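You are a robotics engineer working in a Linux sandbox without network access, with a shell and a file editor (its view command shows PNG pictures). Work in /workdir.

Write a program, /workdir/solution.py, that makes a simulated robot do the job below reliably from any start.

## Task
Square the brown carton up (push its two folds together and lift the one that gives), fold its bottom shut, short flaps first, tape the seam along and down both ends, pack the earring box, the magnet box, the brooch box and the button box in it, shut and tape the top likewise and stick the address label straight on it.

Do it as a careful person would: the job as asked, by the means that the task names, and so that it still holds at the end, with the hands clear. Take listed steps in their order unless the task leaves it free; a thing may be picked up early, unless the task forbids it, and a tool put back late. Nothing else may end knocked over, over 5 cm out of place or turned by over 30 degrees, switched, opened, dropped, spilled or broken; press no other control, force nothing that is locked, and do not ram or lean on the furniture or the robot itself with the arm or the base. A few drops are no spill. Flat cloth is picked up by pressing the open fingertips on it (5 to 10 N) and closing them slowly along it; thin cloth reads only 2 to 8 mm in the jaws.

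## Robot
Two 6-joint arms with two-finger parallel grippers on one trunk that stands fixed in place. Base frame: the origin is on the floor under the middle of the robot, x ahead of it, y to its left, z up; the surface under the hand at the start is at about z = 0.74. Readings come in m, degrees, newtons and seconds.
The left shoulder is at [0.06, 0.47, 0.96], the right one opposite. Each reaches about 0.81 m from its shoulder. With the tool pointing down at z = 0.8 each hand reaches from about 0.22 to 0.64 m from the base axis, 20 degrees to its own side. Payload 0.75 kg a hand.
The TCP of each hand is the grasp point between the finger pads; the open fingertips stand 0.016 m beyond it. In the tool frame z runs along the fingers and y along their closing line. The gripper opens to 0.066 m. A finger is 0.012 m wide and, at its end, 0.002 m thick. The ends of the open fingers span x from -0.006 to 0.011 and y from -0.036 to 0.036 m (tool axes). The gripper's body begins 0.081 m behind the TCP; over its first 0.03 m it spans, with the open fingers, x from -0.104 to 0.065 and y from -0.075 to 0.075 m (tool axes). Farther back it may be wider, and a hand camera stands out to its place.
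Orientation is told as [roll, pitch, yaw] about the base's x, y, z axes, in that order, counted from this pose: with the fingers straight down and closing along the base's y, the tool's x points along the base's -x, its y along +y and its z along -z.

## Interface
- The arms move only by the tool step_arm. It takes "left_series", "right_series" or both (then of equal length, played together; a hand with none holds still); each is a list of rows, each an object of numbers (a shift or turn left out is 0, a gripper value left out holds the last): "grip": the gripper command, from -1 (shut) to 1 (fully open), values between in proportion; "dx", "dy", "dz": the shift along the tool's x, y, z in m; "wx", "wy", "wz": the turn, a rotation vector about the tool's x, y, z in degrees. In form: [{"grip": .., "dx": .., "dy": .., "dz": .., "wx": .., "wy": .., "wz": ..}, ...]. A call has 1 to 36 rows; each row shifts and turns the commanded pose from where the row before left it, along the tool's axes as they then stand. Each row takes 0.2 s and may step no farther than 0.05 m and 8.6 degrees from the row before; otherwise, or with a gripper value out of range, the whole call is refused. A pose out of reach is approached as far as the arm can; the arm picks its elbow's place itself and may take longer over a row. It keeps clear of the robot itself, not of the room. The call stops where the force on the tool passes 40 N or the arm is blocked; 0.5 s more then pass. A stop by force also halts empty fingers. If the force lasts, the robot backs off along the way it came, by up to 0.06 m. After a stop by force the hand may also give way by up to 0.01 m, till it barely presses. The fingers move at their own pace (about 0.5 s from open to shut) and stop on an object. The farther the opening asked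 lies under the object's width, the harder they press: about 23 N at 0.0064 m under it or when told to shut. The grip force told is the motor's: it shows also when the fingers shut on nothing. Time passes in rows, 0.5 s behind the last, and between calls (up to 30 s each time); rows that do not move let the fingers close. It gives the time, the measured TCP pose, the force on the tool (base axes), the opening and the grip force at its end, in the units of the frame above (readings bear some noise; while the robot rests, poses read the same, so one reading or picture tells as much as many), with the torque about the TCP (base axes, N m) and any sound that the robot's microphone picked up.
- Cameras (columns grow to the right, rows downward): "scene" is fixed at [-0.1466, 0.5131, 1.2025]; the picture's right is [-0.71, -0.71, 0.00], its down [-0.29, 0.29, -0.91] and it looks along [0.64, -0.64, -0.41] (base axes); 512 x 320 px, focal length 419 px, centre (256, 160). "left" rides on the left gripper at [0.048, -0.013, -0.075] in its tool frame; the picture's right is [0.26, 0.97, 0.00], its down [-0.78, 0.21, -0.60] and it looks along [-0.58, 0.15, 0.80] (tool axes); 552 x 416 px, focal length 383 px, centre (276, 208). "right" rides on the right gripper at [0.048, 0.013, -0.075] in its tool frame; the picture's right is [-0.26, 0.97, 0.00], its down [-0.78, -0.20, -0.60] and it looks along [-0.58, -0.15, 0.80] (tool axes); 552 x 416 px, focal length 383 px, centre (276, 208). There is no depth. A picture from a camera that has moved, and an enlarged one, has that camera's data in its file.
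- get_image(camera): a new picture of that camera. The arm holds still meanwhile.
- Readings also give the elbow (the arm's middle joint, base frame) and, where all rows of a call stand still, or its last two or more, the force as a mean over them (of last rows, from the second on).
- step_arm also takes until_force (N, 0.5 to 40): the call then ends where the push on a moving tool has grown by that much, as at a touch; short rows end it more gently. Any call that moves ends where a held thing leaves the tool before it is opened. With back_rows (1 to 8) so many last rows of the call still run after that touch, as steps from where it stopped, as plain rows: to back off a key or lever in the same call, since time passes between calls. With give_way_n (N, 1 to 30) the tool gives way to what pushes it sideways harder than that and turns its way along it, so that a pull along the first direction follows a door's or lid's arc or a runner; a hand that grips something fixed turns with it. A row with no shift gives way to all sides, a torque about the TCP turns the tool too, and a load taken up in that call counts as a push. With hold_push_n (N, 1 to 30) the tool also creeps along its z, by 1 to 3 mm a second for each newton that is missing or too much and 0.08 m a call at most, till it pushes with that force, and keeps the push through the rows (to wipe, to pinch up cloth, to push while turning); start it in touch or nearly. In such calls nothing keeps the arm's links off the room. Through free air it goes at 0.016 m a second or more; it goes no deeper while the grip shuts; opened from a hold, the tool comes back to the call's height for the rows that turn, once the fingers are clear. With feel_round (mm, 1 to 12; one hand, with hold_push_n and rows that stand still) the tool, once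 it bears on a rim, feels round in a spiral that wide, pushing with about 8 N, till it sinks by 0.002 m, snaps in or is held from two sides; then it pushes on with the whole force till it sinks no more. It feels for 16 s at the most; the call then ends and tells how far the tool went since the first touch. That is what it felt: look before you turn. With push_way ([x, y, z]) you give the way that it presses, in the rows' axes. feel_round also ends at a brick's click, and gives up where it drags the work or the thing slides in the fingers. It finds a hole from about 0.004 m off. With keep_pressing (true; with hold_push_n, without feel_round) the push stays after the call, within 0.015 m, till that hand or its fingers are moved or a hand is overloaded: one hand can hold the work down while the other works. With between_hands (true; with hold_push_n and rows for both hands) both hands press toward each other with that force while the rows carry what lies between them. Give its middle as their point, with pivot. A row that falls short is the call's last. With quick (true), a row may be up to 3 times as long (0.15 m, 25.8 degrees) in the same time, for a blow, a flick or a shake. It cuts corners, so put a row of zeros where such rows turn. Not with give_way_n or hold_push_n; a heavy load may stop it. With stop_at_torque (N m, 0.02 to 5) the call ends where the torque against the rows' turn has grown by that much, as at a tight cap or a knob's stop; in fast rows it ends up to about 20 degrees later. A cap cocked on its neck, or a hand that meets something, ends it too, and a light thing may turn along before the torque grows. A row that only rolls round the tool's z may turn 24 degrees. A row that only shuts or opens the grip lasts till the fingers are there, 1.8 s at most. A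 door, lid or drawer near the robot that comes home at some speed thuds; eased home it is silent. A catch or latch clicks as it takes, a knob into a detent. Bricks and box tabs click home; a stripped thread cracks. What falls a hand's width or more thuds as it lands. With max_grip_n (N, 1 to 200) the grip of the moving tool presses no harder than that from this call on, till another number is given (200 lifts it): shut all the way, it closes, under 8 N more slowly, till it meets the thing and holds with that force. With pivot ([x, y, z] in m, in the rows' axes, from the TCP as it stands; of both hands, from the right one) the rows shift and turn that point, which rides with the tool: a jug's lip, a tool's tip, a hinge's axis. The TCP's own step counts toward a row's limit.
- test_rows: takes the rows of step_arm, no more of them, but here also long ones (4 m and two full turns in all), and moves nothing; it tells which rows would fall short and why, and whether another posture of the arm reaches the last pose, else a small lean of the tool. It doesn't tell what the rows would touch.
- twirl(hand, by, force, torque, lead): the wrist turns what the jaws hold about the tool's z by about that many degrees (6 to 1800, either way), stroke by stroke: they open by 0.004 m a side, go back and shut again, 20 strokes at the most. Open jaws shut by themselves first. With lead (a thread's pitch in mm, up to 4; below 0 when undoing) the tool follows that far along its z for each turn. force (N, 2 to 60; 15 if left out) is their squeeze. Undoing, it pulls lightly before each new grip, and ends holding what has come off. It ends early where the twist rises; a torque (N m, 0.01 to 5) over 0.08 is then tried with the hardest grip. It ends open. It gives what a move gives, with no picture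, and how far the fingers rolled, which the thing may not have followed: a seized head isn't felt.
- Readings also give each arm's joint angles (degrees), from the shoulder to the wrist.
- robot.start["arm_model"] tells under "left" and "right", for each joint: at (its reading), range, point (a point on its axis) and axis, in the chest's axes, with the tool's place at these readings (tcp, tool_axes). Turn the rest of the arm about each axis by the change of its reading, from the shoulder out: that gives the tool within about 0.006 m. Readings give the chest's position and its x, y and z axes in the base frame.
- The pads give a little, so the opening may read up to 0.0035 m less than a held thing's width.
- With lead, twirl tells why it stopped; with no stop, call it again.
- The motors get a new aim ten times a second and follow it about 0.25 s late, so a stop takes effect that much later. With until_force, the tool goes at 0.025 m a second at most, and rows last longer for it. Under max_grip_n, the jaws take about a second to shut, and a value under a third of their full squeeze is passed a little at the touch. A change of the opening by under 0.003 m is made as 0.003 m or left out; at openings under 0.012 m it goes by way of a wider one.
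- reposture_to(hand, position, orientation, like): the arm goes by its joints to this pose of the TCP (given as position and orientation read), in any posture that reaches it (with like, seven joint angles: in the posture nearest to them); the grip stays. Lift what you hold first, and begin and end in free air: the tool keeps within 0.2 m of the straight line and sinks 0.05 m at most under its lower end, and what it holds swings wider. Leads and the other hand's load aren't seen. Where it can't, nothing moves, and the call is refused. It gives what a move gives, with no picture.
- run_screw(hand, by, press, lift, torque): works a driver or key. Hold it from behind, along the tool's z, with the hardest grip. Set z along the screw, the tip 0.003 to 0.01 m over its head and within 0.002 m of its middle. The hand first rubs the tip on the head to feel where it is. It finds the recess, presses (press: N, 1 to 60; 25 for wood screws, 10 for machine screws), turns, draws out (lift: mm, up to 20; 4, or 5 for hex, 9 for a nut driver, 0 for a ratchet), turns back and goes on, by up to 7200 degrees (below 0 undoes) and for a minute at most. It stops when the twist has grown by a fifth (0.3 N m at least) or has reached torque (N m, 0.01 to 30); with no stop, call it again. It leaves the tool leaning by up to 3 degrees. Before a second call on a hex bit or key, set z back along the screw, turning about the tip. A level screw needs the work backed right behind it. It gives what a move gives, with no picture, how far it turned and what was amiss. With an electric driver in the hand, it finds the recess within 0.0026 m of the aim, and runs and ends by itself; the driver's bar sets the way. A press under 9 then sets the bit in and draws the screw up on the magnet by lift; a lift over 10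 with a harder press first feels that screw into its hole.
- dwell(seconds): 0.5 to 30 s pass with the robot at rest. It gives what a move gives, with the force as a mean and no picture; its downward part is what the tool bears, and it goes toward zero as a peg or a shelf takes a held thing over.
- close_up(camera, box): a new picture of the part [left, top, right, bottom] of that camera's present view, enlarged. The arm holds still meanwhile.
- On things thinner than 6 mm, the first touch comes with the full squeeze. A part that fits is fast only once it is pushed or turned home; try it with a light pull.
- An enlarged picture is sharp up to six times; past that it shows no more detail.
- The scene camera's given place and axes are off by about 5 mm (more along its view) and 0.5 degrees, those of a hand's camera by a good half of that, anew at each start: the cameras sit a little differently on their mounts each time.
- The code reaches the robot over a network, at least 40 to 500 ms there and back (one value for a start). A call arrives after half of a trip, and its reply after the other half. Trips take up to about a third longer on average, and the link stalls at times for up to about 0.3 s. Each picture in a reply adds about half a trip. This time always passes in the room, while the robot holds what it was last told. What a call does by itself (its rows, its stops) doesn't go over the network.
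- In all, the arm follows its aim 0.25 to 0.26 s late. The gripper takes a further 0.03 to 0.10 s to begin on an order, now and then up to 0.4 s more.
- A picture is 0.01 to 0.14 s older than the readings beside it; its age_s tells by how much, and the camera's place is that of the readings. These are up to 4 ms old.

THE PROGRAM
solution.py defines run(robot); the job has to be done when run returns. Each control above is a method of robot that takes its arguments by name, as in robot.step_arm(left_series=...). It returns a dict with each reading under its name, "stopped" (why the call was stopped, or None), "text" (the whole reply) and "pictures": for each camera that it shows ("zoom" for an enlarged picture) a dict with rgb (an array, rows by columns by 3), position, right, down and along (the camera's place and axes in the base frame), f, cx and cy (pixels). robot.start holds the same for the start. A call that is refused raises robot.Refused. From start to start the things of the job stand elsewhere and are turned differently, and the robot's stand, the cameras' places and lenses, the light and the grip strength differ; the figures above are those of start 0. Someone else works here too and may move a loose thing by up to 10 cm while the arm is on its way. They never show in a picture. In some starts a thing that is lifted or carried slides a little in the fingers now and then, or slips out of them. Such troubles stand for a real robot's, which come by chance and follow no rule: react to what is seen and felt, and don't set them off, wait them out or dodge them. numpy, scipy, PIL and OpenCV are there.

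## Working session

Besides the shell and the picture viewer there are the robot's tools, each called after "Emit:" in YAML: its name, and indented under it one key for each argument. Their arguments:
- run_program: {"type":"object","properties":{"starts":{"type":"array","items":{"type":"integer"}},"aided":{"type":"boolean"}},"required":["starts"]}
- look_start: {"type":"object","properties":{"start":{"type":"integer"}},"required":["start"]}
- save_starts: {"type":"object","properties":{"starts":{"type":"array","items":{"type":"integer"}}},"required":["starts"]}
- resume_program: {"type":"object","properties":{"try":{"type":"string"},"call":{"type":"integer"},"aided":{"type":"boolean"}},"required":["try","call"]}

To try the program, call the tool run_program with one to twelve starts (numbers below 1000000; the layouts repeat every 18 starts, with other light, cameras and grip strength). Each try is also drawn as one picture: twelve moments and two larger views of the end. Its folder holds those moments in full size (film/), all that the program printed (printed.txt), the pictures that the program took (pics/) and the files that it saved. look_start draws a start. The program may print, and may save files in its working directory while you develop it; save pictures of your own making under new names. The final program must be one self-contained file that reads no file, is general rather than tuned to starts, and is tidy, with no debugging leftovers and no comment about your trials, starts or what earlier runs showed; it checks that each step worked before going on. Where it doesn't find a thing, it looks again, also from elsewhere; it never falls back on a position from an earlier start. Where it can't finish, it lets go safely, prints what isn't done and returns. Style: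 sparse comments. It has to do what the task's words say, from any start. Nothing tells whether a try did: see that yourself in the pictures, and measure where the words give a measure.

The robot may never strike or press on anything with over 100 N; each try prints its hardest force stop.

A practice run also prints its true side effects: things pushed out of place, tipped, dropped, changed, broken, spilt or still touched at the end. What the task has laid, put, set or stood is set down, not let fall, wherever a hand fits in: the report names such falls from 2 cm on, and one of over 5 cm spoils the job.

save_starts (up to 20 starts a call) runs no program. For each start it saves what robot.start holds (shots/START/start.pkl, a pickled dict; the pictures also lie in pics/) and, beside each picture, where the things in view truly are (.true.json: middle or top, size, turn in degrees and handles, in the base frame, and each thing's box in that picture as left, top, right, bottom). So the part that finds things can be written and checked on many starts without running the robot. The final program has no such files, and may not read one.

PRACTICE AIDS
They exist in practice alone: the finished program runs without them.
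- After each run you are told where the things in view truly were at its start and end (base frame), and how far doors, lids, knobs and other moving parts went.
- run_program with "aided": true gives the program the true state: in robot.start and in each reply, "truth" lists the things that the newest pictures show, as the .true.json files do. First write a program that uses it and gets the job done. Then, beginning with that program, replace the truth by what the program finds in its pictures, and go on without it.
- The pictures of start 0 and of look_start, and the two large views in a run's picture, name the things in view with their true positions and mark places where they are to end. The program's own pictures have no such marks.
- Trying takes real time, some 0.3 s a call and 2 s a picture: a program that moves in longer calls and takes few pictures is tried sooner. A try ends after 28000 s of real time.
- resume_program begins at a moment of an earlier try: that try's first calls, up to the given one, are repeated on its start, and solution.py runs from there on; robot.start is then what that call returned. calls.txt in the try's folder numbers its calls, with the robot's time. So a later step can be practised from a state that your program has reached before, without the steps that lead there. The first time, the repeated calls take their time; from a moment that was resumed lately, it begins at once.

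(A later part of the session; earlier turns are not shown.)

```bash
cd /workdir && cat src/12_robot.py; cat tmp/fg.py; cat dev/t.py
```

```text
# ---------------------------------------------------------------- the robot

class Arm:
    """Kinematics and shape of one arm, its calibration and the state of its command."""
    UPPER, FORE, HAND, CRANK = 0.3059, 0.3, 0.2, 11.31
    LOW = vec(-170, -100, 6, -170, -101, -171)
    HIGH = vec(170, 67, 174, 170, 122, 171)
    FRICTION, BINDING = vec(0.14, 0.38, 0.38, 0.14, 0.18, 0.19), vec(0, 1.05, 0, 0, 0, 0)
    SAG = vec(0, 2.05, 0.8, 7.0, 2.5, 0)
    GIVE = vec(0.3, 0.23, 0.23, 0.6, 0.4, 3.0)
    SWEEP = np.radians([0.6, 0.6, 0.45, 0.25, 0.3, 0.15])
    FINGER = np.array([[0.003, 0.002, 0.010, 0.007], [0.002, 0.005, -0.005, 0.011],
                       [-0.001, 0.009, -0.025, 0.016], [-0.005, 0.013, -0.05, 0.022]])
    PALM = np.array([[x, y, -0.081, 0.014] for x in (-0.019, 0.009) for y in np.linspace(-0.064, 0.064, 6)]
                    + [[-0.082, 0, -0.115, 0.031], [-0.045, 0, -0.135, 0.022]])

    def __init__(self, name, model):
        self.name = name
        self.side = 1 if name == 'left' else -1
        self.shoulder = vec(*model['point'][1]) + vec(0, 0, 0.96)
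        self.signs = vec(-self.side, 1, 1, -self.side, 1, -self.side)
        self.offset = np.zeros(6)
        self.mount = Pose(np.zeros(3))
        self.bias = np.zeros(6)
        self.drift = np.zeros(6)
        self.command = self.goal = self.q = self.read = self.read_q = self.force = self.camera = self.lens = None
        self.gap = 0.066
        self.load, self.held = None, np.zeros((0, 4))
        self.weight, self.centre_of_mass = 0.0, np.zeros(3)

    def chain(self, q):
        """Tool pose, joint axes and a point on each axis, for one posture or many."""
        q = np.transpose(q)
        R = spin(2, q[0])
        elbow = self.shoulder + self.UPPER * (R @ spin(1, q[1] + self.CRANK))[..., 2]
        fore = R @ spin(1, q[1] + q[2] - 90)
        wrist = elbow + self.FORE * fore[..., 0]
        rolled = fore @ spin(0, q[3])
        bent = rolled @ spin(1, q[4])
        tool = bent @ spin(0, q[5]) @ spin(1, 90)
        base = self.shoulder + 0 * elbow
        directions = np.array([R[..., 2], R[..., 1], R[..., 1], fore[..., 0], rolled[..., 1], bent[..., 0]])
        return Pose(wrist + self.HAND * tool[..., 2], tool), directions, np.array([base, base, elbow, wrist, wrist, wrist])

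    def forward(self, q):
        return self.chain(q)[0]

    def inverse(self, pose, near):
        w = pose.p - self.HAND * pose.R[:, 2] - self.shoulder
        a, b = self.UPPER, self.FORE
        d = np.clip(norm(w), 0.05, a + b - 1e-6)
        lift = np.degrees(np.arctan2(w[2], np.hypot(w[0], w[1])) + np.arccos((a * a + d * d - b * b) / (2 * a * d)))
        slope = lift - 180 + np.degrees(np.arccos((a * a + b * b - d * d) / (2 * a * b)))
        q = vec(heading(w), 90 - lift - self.CRANK, lift + self.CRANK - slope, 0, 0, 0)
        M = spin(1, slope) @ spin(2, -q[0]) @ pose.R @ spin(1, -90)
        wrist = np.degrees([np.arctan2(M[1, 0], -M[2, 0]), np.arccos(np.clip(M[0, 0], -1, 1)), np.arctan2(M[0, 1], M[0, 2])])
        options = [near[3:] + wrap(v - near[3:]) for v in (wrist, vec(wrist[0] + 180, -wrist[1], wrist[2] + 180))]
        q[3:] = min(options, key=lambda v: norm(v - near[3:]))
        return q

    def postures(self, pose):
        q = self.inverse(pose, vec(0, 0, 0, 0, 90, 0))
        return [np.r_[q[:3], wrap(w)] for w in (q[3:], vec(q[3] + 180, -q[4], q[5] + 180))]

    def track(self, poses, q, step=0.025, twist=8.0):
        """Joint angles along straight lines through the poses, beginning at q."""
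        qs = [q]
        for a, b in zip(poses, poses[1:]):
            shift, angle = a.apart(b)
            n = int(max(shift / step, angle / twist)) + 1
            for k in range(1, n + 1):
                qs.append(self.inverse(a.toward(b, k / n), qs[-1]))
        return np.array(qs)

    def margin(self, q):
        """Degrees left before a joint limit or the stretched elbow."""
        q = np.atleast_2d(q)
        r = q - self.offset
        return float(min((r - self.LOW).min(), (self.HIGH - r).min(), q[:, 2].min() - self.CRANK - 12))

    def bend(self, q):
        """Degrees from the straight wrist, near which rows can't be followed."""
        return np.abs(q[..., 4] - self.offset[4])

    def hand(self, gap=None):
        """Rows of centre and radius in the tool's frame: 17 for wrist and palm, then the fingers and, with no gap given, their load."""
        finger = self.FINGER + [0, (self.gap if gap is None else gap) / 2, 0, 0]
        return np.vstack([[[0, 0, -0.16, 0.034], [0, 0, -0.122, 0.034], [0.049, -0.013 * self.side, -0.088, 0.021]],
                          self.PALM, finger, finger * [1, -1, 1, 1], self.held[:None if gap is None else 0]])

    def body(self, q, gap=None):
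        """Centres and radii of spheres that cover the arm: 10 for the links, then the hand."""
        (tool, _, joints), hand = self.chain(q), self.hand(gap)
        centres = np.concatenate([np.linspace(joints[1], joints[2], 7, axis=-2)[..., 3:, :],
                                  np.linspace(joints[2], joints[3], 7, axis=-2)[..., 1:, :],
                                  tool.p[..., None, :] + hand[:, :3] @ np.swapaxes(tool.R, -1, -2)], -2)
        return centres, np.r_[[0.042] * 4, [0.036] * 6, hand[:, 3]]

    def uprightness(self, qs):
        """How far the top of the held thing points up, from -1 to 1."""
        return self.forward(qs).R[:, 2] @ self.load[1].pose.R[:, 2] if self.load else np.ones(len(qs))

    def hulls(self, q):
        """Convex pieces of the arm, for masking pictures."""
        tool = self.forward(q)
        for s in (1, -1):
            yield tool @ np.array([[x, s * (self.gap / 2 + y), 0.0175 - d] for d in np.linspace(0, 0.09, 19)
                                   for x in (-0.0045 - 0.42 * d, 0.0105 + 0.17 * d) for y in (-0.0012, 0.004 + 0.42 * d)])
        ball = Rotation.create_group('O').apply(unit([1, 2, 3])) * 1.3
        centres, radii = self.body(q)
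        for group in (np.s_[:4], np.s_[3:10], np.s_[9:12], np.s_[13:25], np.s_[25:27], np.s_[11:13]):
            yield (centres[group, None] + radii[group, None, None] * ball).reshape(-1, 3)

    def bearing(self, pose, force, at=None):
        """The aim with which the soft joints, standing at pose, push with that force."""
        q = self.inverse(pose, self.q)
        tool, directions, points = self.chain(q)
        torque = (directions * np.cross((pose.p if at is None else at) - points, force)).sum(1)
        return pose @ tool.inv @ self.forward(q + self.GIVE * torque)

    def motor_aim(self, q, drift):
        """The pose to command so that the sagging, sticking joints arrive at q."""
        tool, directions, points = self.chain(q)
        lever = lambda j, p: np.cross(p - points[j], -Z) @ directions[j]
        hand = tool.p - 0.11 * tool.R[:, 2]
        load = vec(0, 0.4 * lever(1, points[2]) + 0.6 * lever(1, points[3]), 0.4 * lever(2, points[3]), 0, 0, 0)
        load += [0.7 * lever(j, hand) for j in range(6)]
        carried = self.weight * vec(*[lever(j, tool @ self.centre_of_mass) for j in range(6)])
        friction = self.FRICTION + self.BINDING * np.abs(load + 0.11 * carried)
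        return self.forward(q - self.offset - self.SAG * load - self.GIVE * carried + friction * drift + self.bias)

    def take(self, reading):
        self.read = Pose(reading[self.name + '_position'], rpy(*reading[self.name + '_orientation']))
        near = np.delete(reading[self.name + '_joint angles'], 2) * self.signs
        self.read_q = self.inverse(self.read, near)
        self.gap = reading[self.name + '_finger_gap']
        self.force = vec(*reading[self.name + '_force'])

    @property
    def now(self):
        return self.forward(self.read_q + self.offset)

    def rebase(self):
        self.q = self.read_q + self.offset
        self.goal = self.forward(self.q)

    def true_camera(self, pose, read_q):
        return self.forward(read_q + self.offset) @ self.forward(read_q).inv @ pose @ self.mount


class Rig:
    """Both arms and the cameras, in calibrated coordinates."""

    def __init__(self, robot):
        self.robot = robot
        self.arms = {h: Arm(h, robot.start['arm_model'][h]) for h in HANDS}
        self.left, self.right = self.arms['left'], self.arms['right']
        self.scene = Camera(robot.start['pictures']['scene'])
        self.take(robot.start)
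        for arm in self.arms.values():
            arm.rebase()
            arm.command = arm.read
            arm.camera = Camera(robot.start['pictures'][arm.name])
            arm.lens = arm.read.inv @ arm.camera.pose

    def take(self, reading):
        self.reading = reading
        for arm in self.arms.values():
            arm.take(reading)

    def call(self, name, **arguments):
        reply = getattr(self.robot, name)(**arguments)
        if 'left_position' in reply:
            self.take(reply)
        return reply

    def look(self, name, box=None):
        if box is None:
            view = Camera(self.call('get_image', camera=name)['pictures'][name])
        else:
            view = Camera(self.call('close_up', camera=name, box=[int(b) for b in box])['pictures']['zoom'])
        view.name, view.told = name, view.pose
        if name == 'scene':
            view.pose = self.scene.pose
        else:
            arm = self.arms[name]
            view.read_q = arm.read_q
            view.pose = arm.true_camera(view.told, view.read_q)
        for arm in self.arms.values():
            for k, hull in enumerate(arm.hulls(arm.read_q + arm.offset)):
                if k < 2 or arm.name != name:
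                    view.hide(hull)
        return view

    def reposture(self, hand, q):
        """Goes by the joints, which also pins the commanded pose down."""
        arm = self.arms[hand]
        arm.drift = np.sign(q - arm.q)
        aim = arm.motor_aim(q, arm.drift)
        angles = Rotation.from_matrix(aim.R @ DOWN).as_euler('xyz', degrees=True)
        self.call('reposture_to', hand=hand, position=aim.p.tolist(), orientation=angles.tolist(),
                  like=np.insert((q - arm.offset) * arm.signs, 2, 0).tolist())
        arm.command, arm.q, arm.goal = aim, q.copy(), arm.forward(q)

    def move(self, left=None, right=None, step=0.03, twist=7.0, **options):
        """Straight lines through the given poses."""
        ways = {h: w if isinstance(w, list) else [w] for h, w in zip(HANDS, (left, right)) if w is not None}
        tracks = {h: [] for h in ways}
        at = {h: self.arms[h].goal for h in ways}
        q = {h: self.arms[h].q for h in ways}
        for leg in zip(*ways.values()):
            spans = np.array([at[h].apart(to) for h, to in zip(ways, leg)]).max(0)
            n = max(1, int(np.ceil(max(spans[0] / step, spans[1] / twist) - 1e-6)))
            for h, to in zip(ways, leg):
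                for k in range(1, n + 1):
                    q[h] = self.arms[h].inverse(at[h].toward(to, k / n), q[h])
                    tracks[h].append(q[h])
                at[h] = to
        self.play(tracks, **options)

    def swing(self, left=None, right=None, pace=6.5, **options):
        """Straight lines in joint space to the given joint angles."""
        ends = {h: q for h, q in zip(HANDS, (left, right)) if q is not None}
        n = max(1, int(np.ceil(max(np.abs(q - self.arms[h].q).max() for h, q in ends.items()) / pace)))
        self.play({h: list(np.linspace(self.arms[h].q, q, n + 1)[1:]) for h, q in ends.items()}, **options)

    def play(self, tracks, grip=None, rest=0, **options):
        grips = grip if isinstance(grip, dict) else {h: grip for h in tracks}
        steps = {}
        for h, track in tracks.items():
            arm = self.arms[h]
            q, drift, steps[h] = arm.q, arm.drift, []
            for to in track + track[-1:] * rest:
                if arm.margin(to) < min(-2.0, arm.margin(q) - 0.01):
                    raise Trouble(f'a place is out of reach of the {h} arm')
                drift = np.clip(drift + (to - q) / 0.12, -1, 1)
                steps[h].append((to, drift, arm.motor_aim(to, drift)))
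                q = to
        rows = {h: [] for h in tracks}
        last = {h: self.arms[h].command for h in tracks}
        for group in zip(*steps.values()):
            spans = np.array([last[h].apart(s[2]) for h, s in zip(tracks, group)]).max(0)
            n = max(1, int(np.ceil(max(spans[0] / 0.048, spans[1] / 8.4))))
            for h, (q, drift, aim) in zip(tracks, group):
                rows[h] += [(q, drift, last[h].toward(aim, k / n)) for k in range(1, n + 1)]
                last[h] = aim
        for first in range(0, len(next(iter(rows.values()))), 36):
            series = {}
            for h in tracks:
                arm, series[h + '_series'] = self.arms[h], []
                for q, drift, aim in rows[h][first:first + 36]:
                    d = arm.command.inv @ aim
                    row = dict(zip(('dx', 'dy', 'dz', 'wx', 'wy', 'wz'), np.r_[d.p, rotvec(d.R)].tolist()))
                    if grips.get(h) is not None:
                        row['grip'] = float(grips[h])
                    series[h + '_series'].append(row)
                    arm.command, arm.q, arm.drift = aim, q, drift
                arm.goal = arm.forward(arm.q)
            reply = self.call('step_arm', **series, **options)
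            short = 'out of reach' in reply['text']
            if short or reply['stopped']:
                for h in tracks:
                    arm = self.arms[h]
                    arm.command = arm.read
                    arm.rebase()
                    if short:
                        with suppress(self.robot.Refused):
                            self.reposture(h, arm.q)
                raise (Trouble if reply['stopped'] else Strayed)('a move stopped short: ' + (reply['stopped'] or 'out of reach'))

    def grip(self, hand, gap, rest=1, **options):
        value = np.clip(gap / 0.033 - 1, -1, 1)
        self.play({hand: [self.arms[hand].q]}, grip=value, rest=rest, **options)
        return self.arms[hand].gap

    def settle(self, *hands, within=0.0015, tries=3):
        """Takes up what the joints still lack of the goal; for free air."""
        for _ in range(tries):
            late = [h for h in hands if self.arms[h].now.apart(self.arms[h].goal)[0] > within
                    or self.arms[h].now.apart(self.arms[h].goal)[1] > within * 500]
            if not late:
                break
            for h in late:
                arm = self.arms[h]
                error = np.clip(arm.q - arm.read_q - arm.offset, -2, 2)
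                back = (error * arm.drift < 0) & (np.abs(error) > 0.15)
                arm.bias = np.clip(arm.bias + np.where(error * arm.drift > 0, 0.9, 0.6 * back) * error, -3, 3)
                arm.drift = np.where(back | (error * arm.drift > 0), np.sign(error), arm.drift)
            self.play({h: [self.arms[h].q] for h in late})
import sys; sys.path.insert(0,'/workdir/dev')
from t import *
CASES = {46: ('fell1', 74, 75), 47: ('fell0', 54, 80), 48: ('fell0', 53, 65), 49: ('fell0', 55, 56), 51: ('fell0', 53, 76), 52: ('fell0', 54, 77), 54: ('fell0', 53, 78), 55: ('fell0', 53, 76)}
def case(s):
    ck, a, b = CASES[s]; g = begin(None, f'{ck}_{s}'); V = views(f'087_start{s}')
    t = [v.truth['red tape gun'] for n, v in V.items() if 'red tape gun' in v.truth][-1]
    g.things['gun'] = th = g.known('gun'); g.right.load = None; th.pose = flat(*th.pose.p[:2], th.yaw, g.gun_home.p[2])
    return g, [classify(v, g.tables[v.name]) for n, v in V.items() if a <= n <= b], g.gauge @ vec(*t['centre']), g.gauge @ vec(*t['handles'][0]), t
if __name__ == '__main__':
    ims = []
    for s in (47, 51, 52, 54):
        g, V, c, h, t = case(s); print(s, [(v.n, v.name[0], bool(v.shows(c[None])[0])) for v in V])
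        ims += V[:5]
    sheet([cv2.resize(v.rgb, (320, 240)) for v in ims], 5, labels=[f'{v.n} {v.name}' for v in ims])
"""truth helpers"""
from h import *
WALLS = ['brown carton', 'right wall', 'back wall', 'left wall']; SIDES = ['front', 'right', 'back', 'left']
def true_carton(T, guess, n=None):
    T = {k: t for k, t in T.items() if n is None or t['n'] >= n}
    c = guess.at(guess.pose); pts = []
    for k in range(4):
        if WALLS[k] in T:
            pts.append((3 * k, T[WALLS[k]]['centre']))
            if k: c.angles[0] = 180 - T[WALLS[k]]['now'] if k == 2 else T[WALLS[k]]['now']
        for e, end in enumerate(('bottom', 'top')):
            t = T.get(f'{SIDES[k]} {end} flap')
            if t: pts.append((3 * k + 1 + e, t['centre'])); c.angles[1 + k + 4 * e] = t['now']
    if len(pts) < 3: return None
    L = c.at(Pose(0 * Z)).blocks(); A = np.array([L[i].pose.p for i, _ in pts]); B = np.array([p for _, p in pts])
    def res(x): return np.r_[((Pose(x[:3], turn(x[3:]) @ guess.pose.R) @ A) - B).ravel(), x[3:] * 1e-6]
    r = least_squares(res, np.r_[guess.pose.p, 0, 0, 0], x_scale=[0.01] * 3 + [3] * 3); x = r.x
    c.pose = Pose(x[:3], turn(x[3:]) @ guess.pose.R); c.miss = np.abs(r.fun).max()
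    return c
def true_thing(g, name, n=None):
    T = g.truth
    if name == 'carton': return true_carton(T, g.things.get('carton') or Carton(Pose((0.4, -0.1, 0.8), spin(2, -90) @ spin(0, 90))), n)
    t = T.get({'gun': 'red tape gun', 'feeder': 'address label', 'leaflet': 'carton leaflet'}.get(name, name))
    if not t or (n is not None and t['n'] < n): return None
    P = tpose(t)
    if name in BOXES: return Box(name, P @ Pose(-Z * BOXES[name][2] / 2, spin(2, 90 * (name[:2] == 'br'))))
    if name == 'gun': return Thing(P, GUN)
    if name == 'feeder': return Thing(flat(*(P @ vec(0, 0.026, 0))[:2], t['yaw']), FEEDER)
    if name == 'leaflet': return leaflet(flat(*(P @ vec(0, -0.099, 0))[:2], t['yaw'] + 90))
def world(g, flat_carton=True):
    g.things = fixtures(g)
    for name in [*BOXES, 'gun', 'feeder', 'leaflet'] + ['carton'] * flat_carton:
        t = true_thing(g, name)
        if t: g.things[name] = t
        elif name == 'leaflet': g.things[name] = leaflet(flat(0.618 + 0.05 * (g.truth['address label']['centre'][0] > 0.61), -0.2, 0))
        else: print('no truth for', name)
    foot = g.things['leaflet'].pose
    if not hasattr(g, 'gun_home'): g.gun_home = g.things['gun'].pose
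    g.edge = 0.255 + 0.05 * (g.truth['address label']['centre'][0] > 0.61)
    g.depth = float(np.clip((foot @ vec(0, -0.13 - foot.p[1], 0))[0] - 0.19, 0.385, 0.44))
def describe(c):
    if isinstance(c, Carton): return f'{ints(c.middle.p * 1000)} yaw {c.yaw:.0f} roll {heading(c.pose.R[2, [2, 1]]):.0f} {ints(c.angles)}'
    return f'{ints(c.pose.p * 1000)} yaw {c.yaw:.0f}'
def find_gauge(g):
    A = []
    for name in ['carton', *BOXES]:
        T = true_thing(g, name)
        if T is None or name not in g.things: continue
        for loc in ([(0, 0, 0.013)] if name in BOXES else [(-0.1, -0.075, 0.1), (0.25, -0.075, 0.1), (-0.1, -0.075, -0.1), (0.25, -0.075, -0.1)]):
            A.append((T.pose @ vec(*loc), g.things[name].pose @ vec(*loc)))
    if len(A) < 5: return
    A = np.array(A); R = Rotation.align_vectors(A[:, 1] - A[:, 1].mean(0), A[:, 0] - A[:, 0].mean(0))[0].as_matrix()
    g.gauge = Pose(A[:, 1].mean(0) - R @ A[:, 0].mean(0), R)
def ints(v): return str(np.round(v).astype(int).tolist()).replace(', ', ',')
def versus(g, name, n):
    if not hasattr(g, 'gauge') or not g.truth: return ''
    try: T = true_thing(g, name, n)
    except Exception as e: return repr(e)
    if T is None: return 'no truth'
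    mine = g.known(name); T = T.at(g.gauge @ T.pose)
    if g.holder(name):
        t = g.truth['red tape gun' if name == 'gun' else name]
        return 'err ' + ints((mine.pose @ (Z * (BOXES[name][2] / 2 if name in BOXES else 0)) - g.gauge @ vec(*t['centre'])) * 1000)
    s = 'err ' + ints((mine.middle.p - T.middle.p) * 1000) + f' {wrap(mine.yaw - T.yaw, 90):.1f}'
    if name == 'carton': s += ' ' + ints(mine.angles - T.angles) * bool(np.abs(mine.angles - T.angles).max() > 5)
    elif name in BOXES and g.truth[name]['tilt'] > 2: s += f" TILT {g.truth[name]['tilt']}"
    return s
_fit = Fit.__init__; _best = Seer.best_fit; LAST = {}
def fit_(f, *a, **k): _fit(f, *a, **k); LAST['fit'] = f
Fit.__init__ = fit_
def best_(g, *a, **k): LAST['fit'] = f = _best(g, *a, **k); return f
Seer.best_fit = best_
def logged(f):
    def w(g, name, *a, **k):
        if DRY: return True
        n = g.n + 1; old = g.known(name); t0 = time.process_time()
        try: r = f(g, name, *a, **k)
        finally:
            F = LAST['fit']; new = g.known(name); d = np.abs(new.corner_points() - old.corner_points()).max() * 1000
            print(f"   {f.__name__[:3]} #{n}-{g.n} {name} {describe(new)} d{d:.0f} a{F.agreement:.2f}/{len(F.hits)} s{F.doubt[:3].max() * 1000:.1f}", versus(g, name, n), f'{time.process_time() - t0:.0f}s')
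        if r is False: print('   MOVED?')
        return r
    return w
Seer.observe = logged(Seer.observe); Seer.unmoved = logged(Seer.unmoved)
def tag_of(): return os.path.basename(os.getcwd()).split('start')[-1] if INRUN else 'dry'
if DRY:
    _grip = Rig.grip
    def grip(g, hand, gap, **k):
        _grip(g, hand, gap, **k); a = g.arms[hand]
        if gap == 0:
            for name, t in g.things.items():
                if name in BOXES and norm(t.pose.p - a.now.p) < 0.04: gap = t.size[1]
                if name == 'gun' and norm(t.pose.p - a.now.p) < 0.08: gap = 0.0218
        a.gap = gap; return gap
    Rig.grip = grip
    def press(g, hand, pose, force, at, most=0): g.move(**{hand: pose}); return 0.0
    Job.press = press
    Seer.glance = lambda *a, **k: []
    Job.is_taped = lambda g: g.carton.roll in g.carton.taped

NAMES = 'see clear stand shut seal turn fill shut2 seal2 label'.split()
_stock = Seer.take_stock
def stock(g, v): _stock(g, v); find_gauge(g)
Seer.take_stock = stock
_steps = Job.steps
def marked(g):
    def wrap_(name, f):
        def step(): print('==', name, g.n, g.reading['clock'], time.strftime('%H:%M')); f(); mark(g, f'{name}_{tag_of()}')
        step.__name__ = name
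        return step
    return [(n, wrap_(k, f)) for k, (n, f) in zip(NAMES, _steps(g))][NAMES.index(getattr(g, 'first', 'see')):]
class Late(BaseException): pass
def whole(g, first='see', hours=3.0):
    g.first = first; Job.steps = marked; t0 = time.time(); call = Rig.call
    def timed(s, *a, **k):
        if time.time() - t0 > hours * 3600: raise Late
        return call(s, *a, **k)
    Rig.call = timed
    try: print('UNDONE', g.work(), g.n, g.reading['clock'], time.strftime('%H:%M'), 'cpu', round(time.process_time()))
    except Late: print('LATE', g.n, g.reading['clock'], 'cpu', round(time.process_time()))
    finally: Rig.call = call
def succeeds(g, action, *a, **k):
    try: action(*a, **k); return True
    except Exception as e:
        print('TROUBLE', g.n, action.__name__, repr(e)); import traceback
        print('      at', ' > '.join(f.name for f in traceback.extract_tb(e.__traceback__) if f.filename == 'm.py'))
        if not isinstance(e, Trouble): print(traceback.format_exc()[-900:])
        g.troubles = getattr(g, 'troubles', 0) + 1
        if g.troubles < 4 and not DRY: mark(g, f'trouble{g.troubles}_{tag_of()}')
        return False
Job.succeeds = succeeds
def told(f):
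    def w(g, *a, **k): r = f(g, *a, **k); print(f'   {f.__name__}{short(a)} -> {r} #{g.n}'); return r
    return w
if DRY: Seer.review = lambda g: None; Seer.contains = lambda g, n: g.carton.lid.apart(g.things[n].pose)[0] < 0.12; Seer.check_grip = lambda g, n: None
else:
    Seer.contains = told(Seer.contains); Seer.follow = told(Seer.follow); Seer.check_grip = logged(Seer.check_grip)
def steps(g, first, last=None):
    S = list(zip(NAMES, [f for _, f in g.steps()])); names = NAMES
    for name, f in S[names.index(first):names.index(last or names[-1]) + 1]:
        print('==', name, g.n); f(); mark(g, f'{name}_{tag_of()}')
def spy(g, *names):
    for name in names:
        def wrap_(f, name=name):
            def w(s, *a, **k):
                r = f(s, *a, **k)
                if not DRY:
                    n = s.n + 1; zoom_at(s, s.carton.lid.p, 0.15); c = true_thing(s, 'carton', n); t = s.truth.get('red tape gun'); e = ''
                    if s.holder('gun') and t['n'] >= n: e = 'gun true-model ' + ints(s.carton.lid.R.T @ (s.gauge @ vec(*t['centre']) - s.known('gun').pose.p) * 1000) + ' roller ' + ints(s.carton.lid.inv @ (s.known('gun').pose @ ROLLER) * 1000)
                    print(f'   {name} -> {r} #{s.n}', c and describe(c.at(s.gauge @ c.pose)), 'F', ints(s.left.force), ints(s.right.force), 'gap', s.right.gap, e)
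                return r
            return w
        setattr(Job, name, wrap_(getattr(Job, name)))
def gun_state(g, tag=''):
    if DRY: return
    n = g.n + 1; g.look('right'); t = g.truth['red tape gun']; T = g.right.now; M = T @ GUN_GRIP.inv
    c, h = M.inv @ vec(*t['centre']), M.inv @ vec(*t['handles'][0]); d = c - h
    print(f"   gun {tag} #{g.n} {'OLD' if t['n'] < n else ''} centre in model {np.round(c * 1000)} droop {np.degrees(np.arctan2(-d[2], d[0])):.1f} inplane {np.degrees(np.arctan2(d[1], d[0])) - 10.2:.1f} gap {g.right.gap} t {g.reading['clock']}")
def landmarks(g, run):
    V = list(views(run).values())[:23]
    for v in V: v.pose = g.scene.pose if v.name == 'scene' else g.arms[v.name].true_camera(v.told, v.read_q)
    F = [features(v) for v in V]; P, S = link_features(V, F, 0.005); D = []; W = []
    for i, p, u, w in S:
        f = F[int(i)]; k = np.abs(f[0] - (u, w)).sum(1).argmin()
        if norm(V[int(i)].project(P[int(p)]) - (u, w)) < 1.5: D.append(f[1][k]); W.append(P[int(p)])
    return np.array(W), np.array(D)
def locate(v, L):
    px, d = features(v); W, D = L
    cost = 2 - 2 * d @ D.T; cost[np.linalg.norm(px[:, None] - v.project(W)[None], axis=2) > 60] = 9
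    k = cost.argmin(1); ok = cost.min(1) < 0.25; A, B = W[k[ok]], px[ok]; p0 = v.pose
    K = np.array([[v.f, 0, v.centre[0]], [0, v.f, v.centre[1]], [0, 0, 1]])
    if ok.sum() < 8: return None
    good, r, t, inl = cv2.solvePnPRansac(A, B, K, None, reprojectionError=1.5, iterationsCount=3000)
    if not good: return None
    inl = inl[:, 0]; r, t = cv2.solvePnPRefineLM(A[inl], B[inl], K, None, r, t)
    return Pose(t[:, 0], cv2.Rodrigues(r)[0]).inv, len(inl)
_versus = versus
def versus(g, name, n):
    if name != 'label': return _versus(g, name, n)
    t = g.truth.get('address label'); mine = g.known(name); P = mine.corner_points()
    return f"err {ints(((P.min(0) + P.max(0)) / 2 - g.gauge @ vec(*t['centre'])) * 1000)} yaw {wrap(mine.yaw - t['yaw'] - heading(g.gauge.R[:, 0]), 90):.1f} droop {mine.angles[0]:.0f} true {t['tilt']} {t['foot_top_z']}" if t and t['n'] >= n and hasattr(g, 'gauge') else ''
_drag = Job.drag
def drag_(g, *m_): print('   DRAG', short([ints(np.r_[m_[0]] * 1000), *m_[1:]]), 'from', ints(g.carton.ground.p[:2] * 1000), round(g.carton.yaw, 1)); _drag(g, *m_); print('   NOW', ints(g.carton.ground.p[:2] * 1000), round(g.carton.yaw, 1))
drag_.__name__ = 'drag'; Job.drag = drag_
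def let_fall(g, rng):
    lid = flat(0.412, -0.135, -42, rng.choice([0.843, 0.915]))
    way = lambda: {'right': [lid @ with_point(spin(1, 80) @ spin(0, 90), ROLLER, vec(0.13, 0, 0.09)) @ g.right.load[1].pose.inv]}
    track = g.route(Room(g, 'right'), g.choose(way, [(0,)])[1]['right'][0], 0.024); cut = int(rng.integers(6, len(track)))
    g.play({'right': track[:cut]}, rest=1); print('DROP', cut, len(track), describe(g.known('gun')))
    g.grip('right', 0.04, rest=4); g.grip('right', 0.0, rest=2)
def gun_truth(g, tag):
    g.look('scene'); t = g.truth['red tape gun']; c, h = (g.gauge @ vec(*p) for p in (t['centre'], t['handles'][0]))
    print('   TRUE', tag, 'OLD' * (t['n'] < g.n), ints(c * 1000), 'yaw', t['yaw'], 'tilt', t['tilt'], 'handle', ints((h - c) * 1000), 'mine', describe(g.known('gun')), ints(g.known('gun').pose.R[:, 2] * 100), 'home', ints(g.gun_home.p * 1000))
    return c, t
```

```bash
cd /workdir && cat dev/h.py | head -150; cat dev/go dev/all dev/dry; cat src/40_job.py | sed -n 1,175p
```

```text
import os; os.environ['OMP_NUM_THREADS'] = os.environ['OPENBLAS_NUM_THREADS'] = '1'
import re, sys, os, pickle, json, time, builtins, subprocess
sys.dont_write_bytecode = True
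import glob, types
m = types.ModuleType('m'); sys.modules['m'] = m
_src = ''.join(open(f).read() for f in sorted(glob.glob('/workdir/src/*.py')))
import linecache; linecache.cache['m.py'] = (len(_src), None, _src.splitlines(True), 'm.py')
exec(compile(_src, 'm.py', 'exec'), m.__dict__)
from m import *
cv2.setNumThreads(1); np.set_printoptions(precision=4, suppress=True, linewidth=200)
INRUN = '/runs/' in os.getcwd()
_log = open('log.txt', 'w') if INRUN else None
def print(*a, **k): builtins.print(*a, **k, file=_log, flush=True)
m.print = print
_call = Rig.call
def call(s, name, **k):
    r = _call(s, name, **k); s.n = getattr(s, 'n', 0) + 1; note(s, r)
    if INRUN and name == 'step_arm' and not r.get('stopped'):
        with open('lag.txt', 'a') as f:
            for h, a in s.arms.items():
                if h + '_series' in k: f.write(' '.join(map(str, np.round(np.r_[s.n, a.side, a.inverse(a.command, a.read_q), a.read_q, a.force, r[h + '_torque'], a.drift, a.weight], 3))) + '\n')
    if r.get('stopped'): print('   STOP', s.n, r['stopped'][:150])
    extra = [l for l in r['text'].split('\n') if not l.startswith(('clock', 'left_', 'right_', 'left joints', 'right joints', 'chest', 'stops so far', 'taken', 'stopped')) and 'times; it has' not in l]
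    if extra: print('   TEXT', s.n, extra)
    return r
Rig.call = call
_look = Rig.look
def look(s, name, box=None):
    v = _look(s, name, box); v.truth = {k: t for k, t in s.truth.items() if t['n'] == s.n}; v.n = s.n
    if INRUN:
        os.makedirs('v', exist_ok=True); w = copy.copy(v); w.free = w.free.astype(np.float16); pickle.dump(w, open(f'v/{s.n:03d}_{name}.pkl', 'wb'))
    return v
Rig.look = look
def note(s, r):
    if not hasattr(s, 'truth'): s.truth = {}
    for t in r.get('truth') or []: s.truth[t['name'].replace('brown carton ', '')] = dict(t, n=getattr(s, 'n', 0))
def show(s, *hs):
    for h in hs or HANDS:
        a = s.arms[h]; T = a.now
        print(f"#{s.n} {h[0]} {np.round(T.p, 3)} err {np.round((T.p - a.goal.p) * 1000, 1)} {np.round(rotvec(T.R @ a.goal.R.T), 1)} F {np.round(a.force)} gap {a.gap} q {np.round(a.read_q).astype(int)}")
def state(s, tag=''):
    T = s.truth; c = T.get('brown carton')
    out = f"   {tag}#{s.n} carton {c['centre']} yaw {c['yaw']} tilt {c['tilt']}{'' if c['n'] == s.n else ' OLD'} " if c else f'   {tag}'
    for n, t in sorted(T.items(), key=lambda kv: kv[0].split()[1:] + kv[0].split()[:1]):
        if 'now' in t and t['n'] == s.n: out += ''.join(w[0] for w in n.split()[:2]) + f"={t['now']:.0f} "
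    print(out)
def zoom_at(s, p, half):
    c = s.scene; u, v = c.project(p); r = c.f * half / ((p - c.pose.p) @ c.pose.R[:, 2])
    return s.look('scene', [max(0, u - 1.6 * r), max(0, v - r), min(512, u + 1.6 * r), min(320, v + r)])
class Stub: pass
Top = getattr(m, 'Job', None) or getattr(m, 'Seer', None) or Mover
def mark(s, name, **extra):
    rb = s.robot; s.robot = Stub(); s.robot.start = getattr(s, 'start0', None)
    s.extra = dict(getattr(s, 'extra', {}), **extra)
    pickle.dump(s, open(f'/workdir/ck/{name}.pkl', 'wb')); s.robot = rb
    print('MARK', name, 'call', s.n, os.path.basename(os.getcwd()))
def begin(robot, name=None):
    if name:
        s = pickle.load(open(name if '/' in name else f'/workdir/ck/{name}.pkl', 'rb')); s.robot = robot; s.__class__ = Top
        if robot is None: s.robot = Stub()
        s.robot.start = s.start0
        if robot is None: s.robot.Refused = KeyError
        s.__dict__ = dict(steadied=False, unrolling=False, failures=0, stacks={1: 0.0, -1: 0.0}) | s.__dict__
        for a in s.arms.values(): a.__dict__ = dict(Arm(a.name, s.start0['arm_model'][a.name]).__dict__, **a.__dict__)
        for a in s.arms.values():
            a.camera = Camera(s.start0['pictures'][a.name]); a.lens = Pose(s.start0[a.name + '_position'], rpy(*s.start0[a.name + '_orientation'])).inv @ a.camera.pose
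        for t in getattr(s, 'things', {}).values():
            if isinstance(t, Carton) and not hasattr(t, 'taped'): t.taped = frozenset()
        s.things = {**getattr(s, 'things', {}), **fixtures(s)}
        for t in s.things.values(): t.outlines = {}
        for k in BOXES:
            if k in s.things and not isinstance(s.things[k], Box): s.things[k] = Box(k, s.things[k].pose)
        if 'gun' in s.things: s.things['gun'].parts = GUN
        for a in s.arms.values():
            if a.load and a.load[0] == 'gun': a.load[1].parts = GUN; a.load[1].outlines = {}
    else:
        s = Top(robot); s.n = 0; s.start0 = robot.start; s.extra = {}; note(s, robot.start)
    return s
def fresh():
    st = pickle.load(open('/workdir/shots/0/start.pkl', 'rb')); rb = Stub(); rb.start = st
    s = Top(rb); s.start0 = st; s.n = 0; s.extra = {}; s.truth = {}
    return s
def last(k=1): return subprocess.getoutput(f'/workdir/dev/L {k}')
def views(run=None):
    run = run or last()
    if '/' not in run: run = '/workdir/runs/' + run
    V = {int(os.path.basename(f).split('_')[0]): pickle.load(open(f, 'rb')) for f in sorted(glob.glob(run + '/v/*.pkl'))}
    for v in V.values():
        v.free = v.free.astype(np.float32) if hasattr(v, 'free') else np.where(v.clear, 9, 0).astype(np.float32)
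    return dict(sorted(V.items()))
def sheet(ims, cols=3, scale=1.0, out='/workdir/tmp/m.png', labels=None):
    from PIL import Image, ImageDraw
    L = []
    for i, a in enumerate(ims):
        lab = labels[i] if labels else ''
        if hasattr(a, 'rgb'): lab = lab or f'{getattr(a, "n", "")} {getattr(a, "name", "")}'; a = a.rgb
        im = Image.fromarray(a).convert('RGB'); im = im.resize((int(im.width * scale), int(im.height * scale)), Image.LANCZOS)
        ImageDraw.Draw(im).text((3, 3), lab, fill=(255, 255, 0)); L.append(im)
    w = max(i.width for i in L); rows = [L[i:i + cols] for i in range(0, len(L), cols)]; hs = [max(i.height for i in r) for r in rows]
    W = Image.new('RGB', (w * min(cols, len(L)), sum(hs)))
    for j, r in enumerate(rows):
        for i, im in enumerate(r): W.paste(im, (i * w, sum(hs[:j])))
    W.save(out)
def up(v, k):
    w = Stub(); w.rgb = cv2.resize(cv2.convertScaleAbs(v.rgb, alpha=1.25), None, fx=k, fy=k, interpolation=cv2.INTER_CUBIC); w.v = v; w.k = k; w.n = getattr(v, 'n', ''); w.name = getattr(v, 'name', '')
    return w
def line(w, P, col=(255, 0, 0), closed=False):
    P = np.asarray(P)
    if (((P - w.v.pose.p) @ w.v.pose.R[:, 2]) < 0.005).any(): return
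    uv = (w.v.project(P) + 0.5) * w.k - 0.5
    cv2.polylines(w.rgb, [np.round(np.clip(uv, -9000, 9000) * 16).astype(np.int32)], closed, col, 1, cv2.LINE_AA, 4)
def cuboid(w, T, lo, hi, col=(255, 0, 0)):
    for z in (lo[2], hi[2]): line(w, T @ np.array([[lo[0], lo[1], z], [hi[0], lo[1], z], [hi[0], hi[1], z], [lo[0], hi[1], z]]), col, True)
    for x in (lo[0], hi[0]):
        for y in (lo[1], hi[1]): line(w, T @ np.array([[x, y, lo[2]], [x, y, hi[2]]]), col)
def tpose(t): return Pose(t['centre'], turn(Z * t['yaw']))
def cam_mount(g, hand):
    a0 = Pose(g.start0[hand + '_position'], rpy(*g.start0[hand + '_orientation']))
    return a0.inv @ Camera(g.start0['pictures'][hand]).pose @ g.arms[hand].mount
def shot(g, hand, p, half):
    a = g.arms[hand]; v = Camera(g.start0['pictures'][hand]); v.pose = a.now @ cam_mount(g, hand)
    c = v.project(p); r = v.f * half / norm(p - v.pose.p)
    return g.look(hand, [max(0, c[0] - 1.33 * r), max(0, c[1] - r), min(552, c[0] + 1.33 * r), min(416, c[1] + r)])
def gaze(g, hand, R, at, dist):
    """tool pose with axes R whose camera sees `at` between the fingertips"""
    M = cam_mount(g, hand); d = unit(vec(-0.012, 0, 0.016) - M.p)
    return Pose(at - R @ (M.p + d * dist), R)
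def rect(v, T, z, x0, x1, y0, y1, res=0.0005, grid=0.02):
    xs = np.arange(x0, x1, res); ys = np.arange(y1, y0, -res)
    P = np.stack([*np.meshgrid(xs, ys), np.full((len(ys), len(xs)), z)], -1)
    uv = v.project(T @ P).astype(np.float32)
    im = cv2.remap(cv2.convertScaleAbs(v.rgb, alpha=1.25), uv[..., 0], uv[..., 1], cv2.INTER_LINEAR)
    if grid:
        for x in np.arange(np.ceil(x0 / grid), x1 / grid) * grid:
            c = int(round((x - x0) / res)); im[::3, min(c, im.shape[1] - 1)] = (0, 255, 255); cv2.putText(im, f'{x*1000:.0f}', (c + 1, 9), 0, 0.3, (255, 255, 0))
        for y in np.arange(np.ceil(y0 / grid), y1 / grid) * grid:
            c = int(round((y1 - y) / res)); im[min(c, im.shape[0] - 1), ::3] = (0, 255, 255); cv2.putText(im, f'{y*1000:.0f}', (0, c - 1), 0, 0.3, (255, 255, 0))
    return im
DRY = bool(os.environ.get('DRY'))
if DRY:
    _play = Rig.play
    def play(s, tracks, **k):
        for h, t in tracks.items():
            a = s.arms[h]; Q = np.array([a.q] + t); mg = [a.margin(q) for q in Q]; i = int(np.argmin(mg))
            jump = np.abs(np.diff(Q, axis=0)).max()
            flag = mg[i] < 3 or jump > 14 or np.abs(Q[:, 4]).min() < 8
            if flag or os.environ['DRY'] == '2': builtins.print(f"#{s.n + 1} {h[0]} n={len(t)} end {np.round(Q[-1]).astype(int)} margin {mg[i]:.0f} at {np.round(Q[i]).astype(int)} jump {jump:.0f} q5min {np.abs(Q[:, 4]).min():.0f} {'<<<' if flag else ''}")
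        return _play(s, tracks, **k)
    Rig.play = play
    def call(s, name, **k):
#!/bin/bash
# go CK 'python statements'  -> writes solution.py
cat > /workdir/solution.py <<EOF
import sys; sys.path.insert(0, '/workdir/dev')
from t import *
def run(robot):
    g = begin(robot, '$1'.replace('@', tag_of()))
    try:
$(echo "$2" | sed 's/^/        /')
    except Trouble as e:
        print('TROUBLE', e); mark(g, 'trouble_' + tag_of())
EOF
#!/usr/bin/env python3
# all [-v] layouts... : dry run of the whole job
import sys, os; os.environ['DRY']='1'; os.environ['OMP_NUM_THREADS']='1'; os.environ['OPENBLAS_NUM_THREADS']='1'; sys.path.insert(0,'/workdir/dev')
from t import *
import io, contextlib, traceback
from multiprocessing import Pool
a=sys.argv[1:]; last_='label'
first_='clear'
if a and a[0][0].isalpha(): last_=a.pop(0)
if a and a[0][0].isalpha(): first_,last_=last_,a.pop(0)
def one(n):
    out=io.StringIO(); t0=time.time()
    with contextlib.redirect_stdout(out):
        os.environ['LAYOUT']=str(n)+'f'*('FAULT' in os.environ); g=begin(None,f'see_{n}'); names=NAMES
        if first_!='clear':
            ck=f'dry_{names[names.index(first_)-1]}_{n}'
            if not os.path.exists(f'/workdir/ck/{ck}.pkl'): return f'{n}: no checkpoint'
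            g=begin(None,ck)
        try:
            if 'FAULT' in os.environ:
                rng=np.random.default_rng(int(os.environ['FAULT'])*100+n); at=sorted(rng.integers(g.n+3,400,size=3).tolist()); play=Rig.play
                def faulty(s,tracks,**k):
                    if at and s.n>=at[0]:
                        at.pop(0); cut=int(rng.integers(1,len(next(iter(tracks.values())))+1)); play(s,{h:t[:cut] for h,t in tracks.items()},**k)
                        for h in tracks:
                            if s.arms[h].load and s.arms[h].load[0] in BOXES and rng.random()<0.3: s.arms[h].gap=0.0; builtins.print('SLIP')
                        raise Trouble('injected')
                    return play(s,tracks,**k)
                Rig.play=faulty
                try: whole(g,first_)
                finally: Rig.play=play
                L=out.getvalue().split('\n'); T=[l[8:70]+' @'+L[i+1][9:].replace(' > move > play','').replace(' > travel','').replace(' > enter','')[:60] for i,l in enumerate(L) if l.startswith('TROUBLE') and 'injected' not in l]
                end='ok' if 'UNDONE []' in out.getvalue() and not T else ('done' if 'UNDONE []' in out.getvalue() else 'UNDONE')+''.join('\n    '+t for t in T[:3])
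            else: steps(g,first_,last_); end='ok'
        except Trouble as e: end=str(e)
        except Exception: end=traceback.format_exc().strip().split('\n')[-1][:120]; builtins.print(traceback.format_exc())
    s=out.getvalue(); open(f'/workdir/tmp/dry_{n}.txt','w').write(s)
    L=s.split('\n'); step=[l for l in L if l.startswith('==')][-1]
    return f'{n}: {step} {end} ({time.time()-t0:.0f}s)'+''.join('\n     '+l[:210] for l in [l for l in L if 'WHY' in l][-int(os.environ.get('W',1)):] if end!='ok')
with Pool(2) as p:
    for r in p.imap(one,[int(x) for x in a] or range(18)): builtins.print(r,flush=True)
#!/bin/bash
cd /workdir/tmp; DRY=${1:-1} python3 -B -c "
import runpy; runpy.run_path('/workdir/solution.py')['run'](None); print('dry ok')" 2>&1 | tail -${2:-25} | cut -c1-220


# ---------------------------------------------------------------- the job

TIP = vec(0.003, 0, 0.016)


def with_point(R, point, at):
    """The tool pose with axes R that puts its own point at the given place."""
    return Pose(at - R @ point, R)


class Job(Seer):
    def __init__(self, robot):
        super().__init__(robot)
        self.steadied = self.unrolling = False
        self.stacks, self.failures = {1: 0.0, -1: 0.0}, 0

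    @property
    def carton(self):
        return self.things['carton']

    def reach(self, name, way, options, what, gap=None, touch=(), instead=dict, **more):
        """Brings the hands to the start of the best way and looks again, till the thing is where it was planned for."""
        self.review()
        for attempt in range(4):
            choices = self.enter(way, options, what, gap, (name, *touch), instead(), **more)
            ways = self.unmoved(name) and way(*choices)
            if ways:
                self.move(**{h: poses[0] for h, poses in ways.items()}, rest=1)
                self.settle(*ways)
                return choices
            self.follow(name)
        raise Trouble(f'the {name} does not stay in place')

    def along(self, ways, part, **options):
        return self.move(**{h: poses[part] for h, poses in ways.items()}, **options)

    def room_for(self, *placings, name='carton'):
        """The leaflet gives way a little, and the thin label on the feeder must not be cut across."""
        things = self.things | {'leaflet': self.things['leaflet'].at(self.things['leaflet'].pose + 0.003 * X),
                                'overhang': Thing(self.things['feeder'].pose, [((-0.038, -0.0835, 0.055), (0.038, 0, 0.076))])}
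        others = Solid([b for other, t in things.items() if other not in (name, 'table') for b in t.blocks()])
        return others.distance(np.vstack([thing.outline() for thing in placings])).min()

    # ------------------------------------------------------------ moving the carton

    @staticmethod
    def clasp(carton, arm, roll, slant, swing):
        """The fingertips bear on an end wall, so that the wrist has room for a quarter turn."""
        R = spin(0, swing - (roll + carton.roll) / 2) @ spin(1, arm.side * (slant - 90)) @ spin(2, 90 - 90 * arm.side) @ DOWN
        return [carton.middle @ with_point(R, TIP * [-1, 1, 1], vec(-arm.side * (Carton.END + out), 0, -0.022 * (roll == -180)))
                for out in (0.025, -0.007)]

    @staticmethod
    def cage(carton, arm, diagonal, lean, azimuth, flip):
        """The open fingers have an upright edge of the carton between them."""
        out = vec(-arm.side, diagonal * arm.side, 0)
        toward = spin(2, heading(out) + azimuth * diagonal) @ Y
        R = turn(lean * toward) @ spin(2, heading(out) + flip) @ DOWN
        tips = np.array([[(x, y, 0.016) for x in (-0.004, 0.01)] for y in (-0.033, 0.033)]) @ R.T
        inmost = (tips * out).min(1).max(0)
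        on = carton.lid @ Pose(out * (vec(Carton.END, Carton.SIDE, 0) - inmost) - Z * (0.018 + tips[..., 2].max()), R)
        hand = np.delete(arm.hand(0.066), [17, 18, 21, 22], 0)
        if (Solid(carton.blocks()).distance(on @ hand[:, :3]) - hand[:, 3] * np.where(np.arange(len(hand)) < 17, 1.2, 0.5)).min() > 0:
            return [on + carton.lid.R @ out * 0.022, on]

    def carry_plan(self, get_carton, places, roll):
        """Way and options for both hands to roll the carton by a quarter turn, or to slide it."""
        rolling = roll != get_carton().roll

        @cache
        def route(carton, place):
            stops = [carton.resting(*s) for s in np.linspace((*carton.middle.p[:2], carton.yaw, carton.roll), (*place, roll), 9)]
            poses = [s.middle + 0.015 * rolling * Z for s in stops] + [stops[-1].middle - 0.003 * rolling * Z]
            return [pose @ stops[0].middle.inv for pose in poses] if self.room_for(*stops[1:]) > min(0.01, self.room_for(carton)) else None

        @cache
        def holds(carton, grip):
            return [(self.clasp if rolling else self.cage)(carton, arm, *grip) for arm in self.arms.values()]

        def way(place, grip):
            moves, both = route(get_carton(), place), holds(get_carton(), grip)
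            if moves and all(both):
                return {hand: [off, on] + [move @ on for move in moves] + [moves[-1] @ off] for hand, (off, on) in zip(HANDS, both)}

        grips = ([(abs(swing) / 150 + (slant - 10) / 60, (roll, slant, swing)) for slant in (10, 16) for swing in (0, -15, 15)]
                 if rolling else [(abs(grip[1] - 32) / 200 + abs(grip[2] - 30) / 200, grip)
                                  for grip in product((1, -1), (20, 32, 44, 56), (15, 30, 40), (0, 180))])
        return way, [(cost + more, tuple(place), grip) for cost, *place in places for more, grip in grips]

    def carry(self, places, roll):
        way, options = self.carry_plan(lambda: self.carton, places, roll)
        place, grip = self.reach('carton', way, options, 'move the carton', 0.066, instead=lambda: {'carton': None})
        ways, before = way(place, grip), self.carton
        self.along(ways, np.s_[1:2], step=0.008, rest=1)
        self.along(ways, np.s_[2:-1], step=0.014, twist=4, rest=2)
        self.along(ways, np.s_[-1:], step=0.008, rest=1)
        self.things['carton'] = before.resting(*place, roll)
        self.observe('carton', [before.resting(*place, before.roll)])

    def can_carry(self, carton, places, roll, least):
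        return self.choose(*self.carry_plan(lambda: carton, places, roll), 0.066, ['carton'], {'carton': None}, enough=0, least=least)

    def bring(self, roll, places, near=0.015):
        """Carries the carton till it stands at one of the places (cost, x, y, yaw), rolled as asked."""
        for attempt in range(7):
            carton = self.carton
            if carton.roll == roll and any(norm(carton.middle.p[:2] - (x, y)) < near and abs(carton.yaw - yaw) < 350 * near
                                           for cost, x, y, yaw in places if cost < 0.1 + attempt):
                return
            square_on = abs(carton.yaw + 90) < 30 or carton.roll == 90
            to = carton.roll + int(np.clip(roll - carton.roll, -90, 90)) * square_on
            if self.can_carry(carton, places, to, 0.15 * (attempt < 2 and carton.roll == 90)):
                self.carry(places, to)
            elif carton.roll % 180 == 0:
                self.carry([(cost + abs(y - carton.middle.p[1]), x, y, yaw) for y in (-0.08, -0.03) for cost, x, y, yaw in self.bench(y)], carton.roll)
            else:
                self.draw_near(places, to)
        raise Trouble('the carton cannot be brought into place')

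    def draw_near(self, places, roll):
        """One hand drags the lying carton to where both can take it."""
        carton = self.carton
        shifts = sorted(np.array(list(product(np.arange(-0.1, 0.07, 0.02), np.arange(-0.09, 0.16, 0.03), [0]))), key=norm)
        for least, shift in product((0.4, 0.1), shifts):
            there = carton.at(carton.pose + shift)
            if (norm(shift) > 0.01 and there.middle.p[0] > self.edge + 0.08 and self.drag_way(0, shift)
                    and self.can_carry(there, places[:1] + places[9:10], roll, least)):
                return self.drag(shift)
        raise Trouble('there is no room to take the carton')

    def bench(self, y=-0.03):
        return [(abs(dx) * 5 + abs(dy) * 3 + abs(turned) / 100, self.depth + dx, y + dy, turned - 88)
                for dx, dy, turned in product((0, -0.02, 0.02), (0, -0.025, 0.025), (0, 10))]

    # ------------------------------------------------------------ flaps

    def short_flaps(self, most):
        def tip(arm, side, aside, angle, off):
            lid, a, lean = self.carton.lid, np.radians(angle), np.interp(angle, (90, 135, 170), (30, 15, -3))
            R = spin(1, -arm.side * lean) @ spin(0, 15 * side) @ spin(2, 90 * side) @ DOWN
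            u = 0.1065 - 0.04 * np.sin(a) + off * np.cos(a)
            return lid @ with_point(R, TIP, vec(-arm.side * u, side * aside, 0.04 * np.cos(a) + off * np.sin(a) - 0.0045))

        def way(side, aside):
            first = min(self.carton.upper[1::2].min() - 10, 60)
            steps = [(first, 0.02)] + [(a, 0.004) for a in np.linspace(first, most, 14)] + [(a, 0.008) for a in np.linspace(most, 60, 8)]
            return {h: [tip(arm, side, aside, *step) for step in steps] for h, arm in self.arms.items()}

        options = [(abs(aside - 0.025) * 10, side, aside) for side in (1, -1) for aside in (0.025, 0.015)]
        ways = way(*self.reach('carton', way, options, 'fold the short flaps', 0.0,
                               instead=lambda: {'carton': self.carton.folded(1, most)}))
        self.along(ways, np.s_[1:15], step=0.012, rest=1)
        self.call('dwell', seconds=4)
        self.along(ways, np.s_[15:], step=0.015, rest=1)
        self.things['carton'] = self.carton.folded(1, most - 70)
        self.observe('carton', angles=self.carton.upper_index[1::2])

    def long_flaps(self, to):
        """Folds both long flaps to that angle, below 0 outward; spread ones are raised by their edges, between open jaws."""
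        face, gap = np.sign(to), 0.04 * (0 < to < 90)

        def tips(arm, side, lean, apart):
            first, R = self.carton.long_flap(side * arm.side), spin(1, -arm.side * lean) @ spin(2, 90 - 90 * arm.side) @ DOWN
            steps = [(first, 0.018)] + [(a, 0.004) for a in np.linspace(first, to, 10)] + [(to, -0.006)]
            for angle, off in steps + [(a, 0.01) for a in np.linspace(to, to - face * 50, 4)]:
                sin, cos, off = np.sin(np.radians(angle)), np.cos(np.radians(angle)), face * off
                if gap:
                    v, z = 0.0785 - gap / 2 - sin * (0.076 if sin < 0 else 0.058) + off, 0.056 * cos
                else:
                    v, z = 0.0765 - 0.06 * sin + (off + face * 0.006) * cos, 0.06 * cos + off * sin
                yield self.carton.lid @ with_point(R, vec(0.009, 0, 0.016), vec(-arm.side * apart, side * arm.side * v, z))

        def way(*choices):
```

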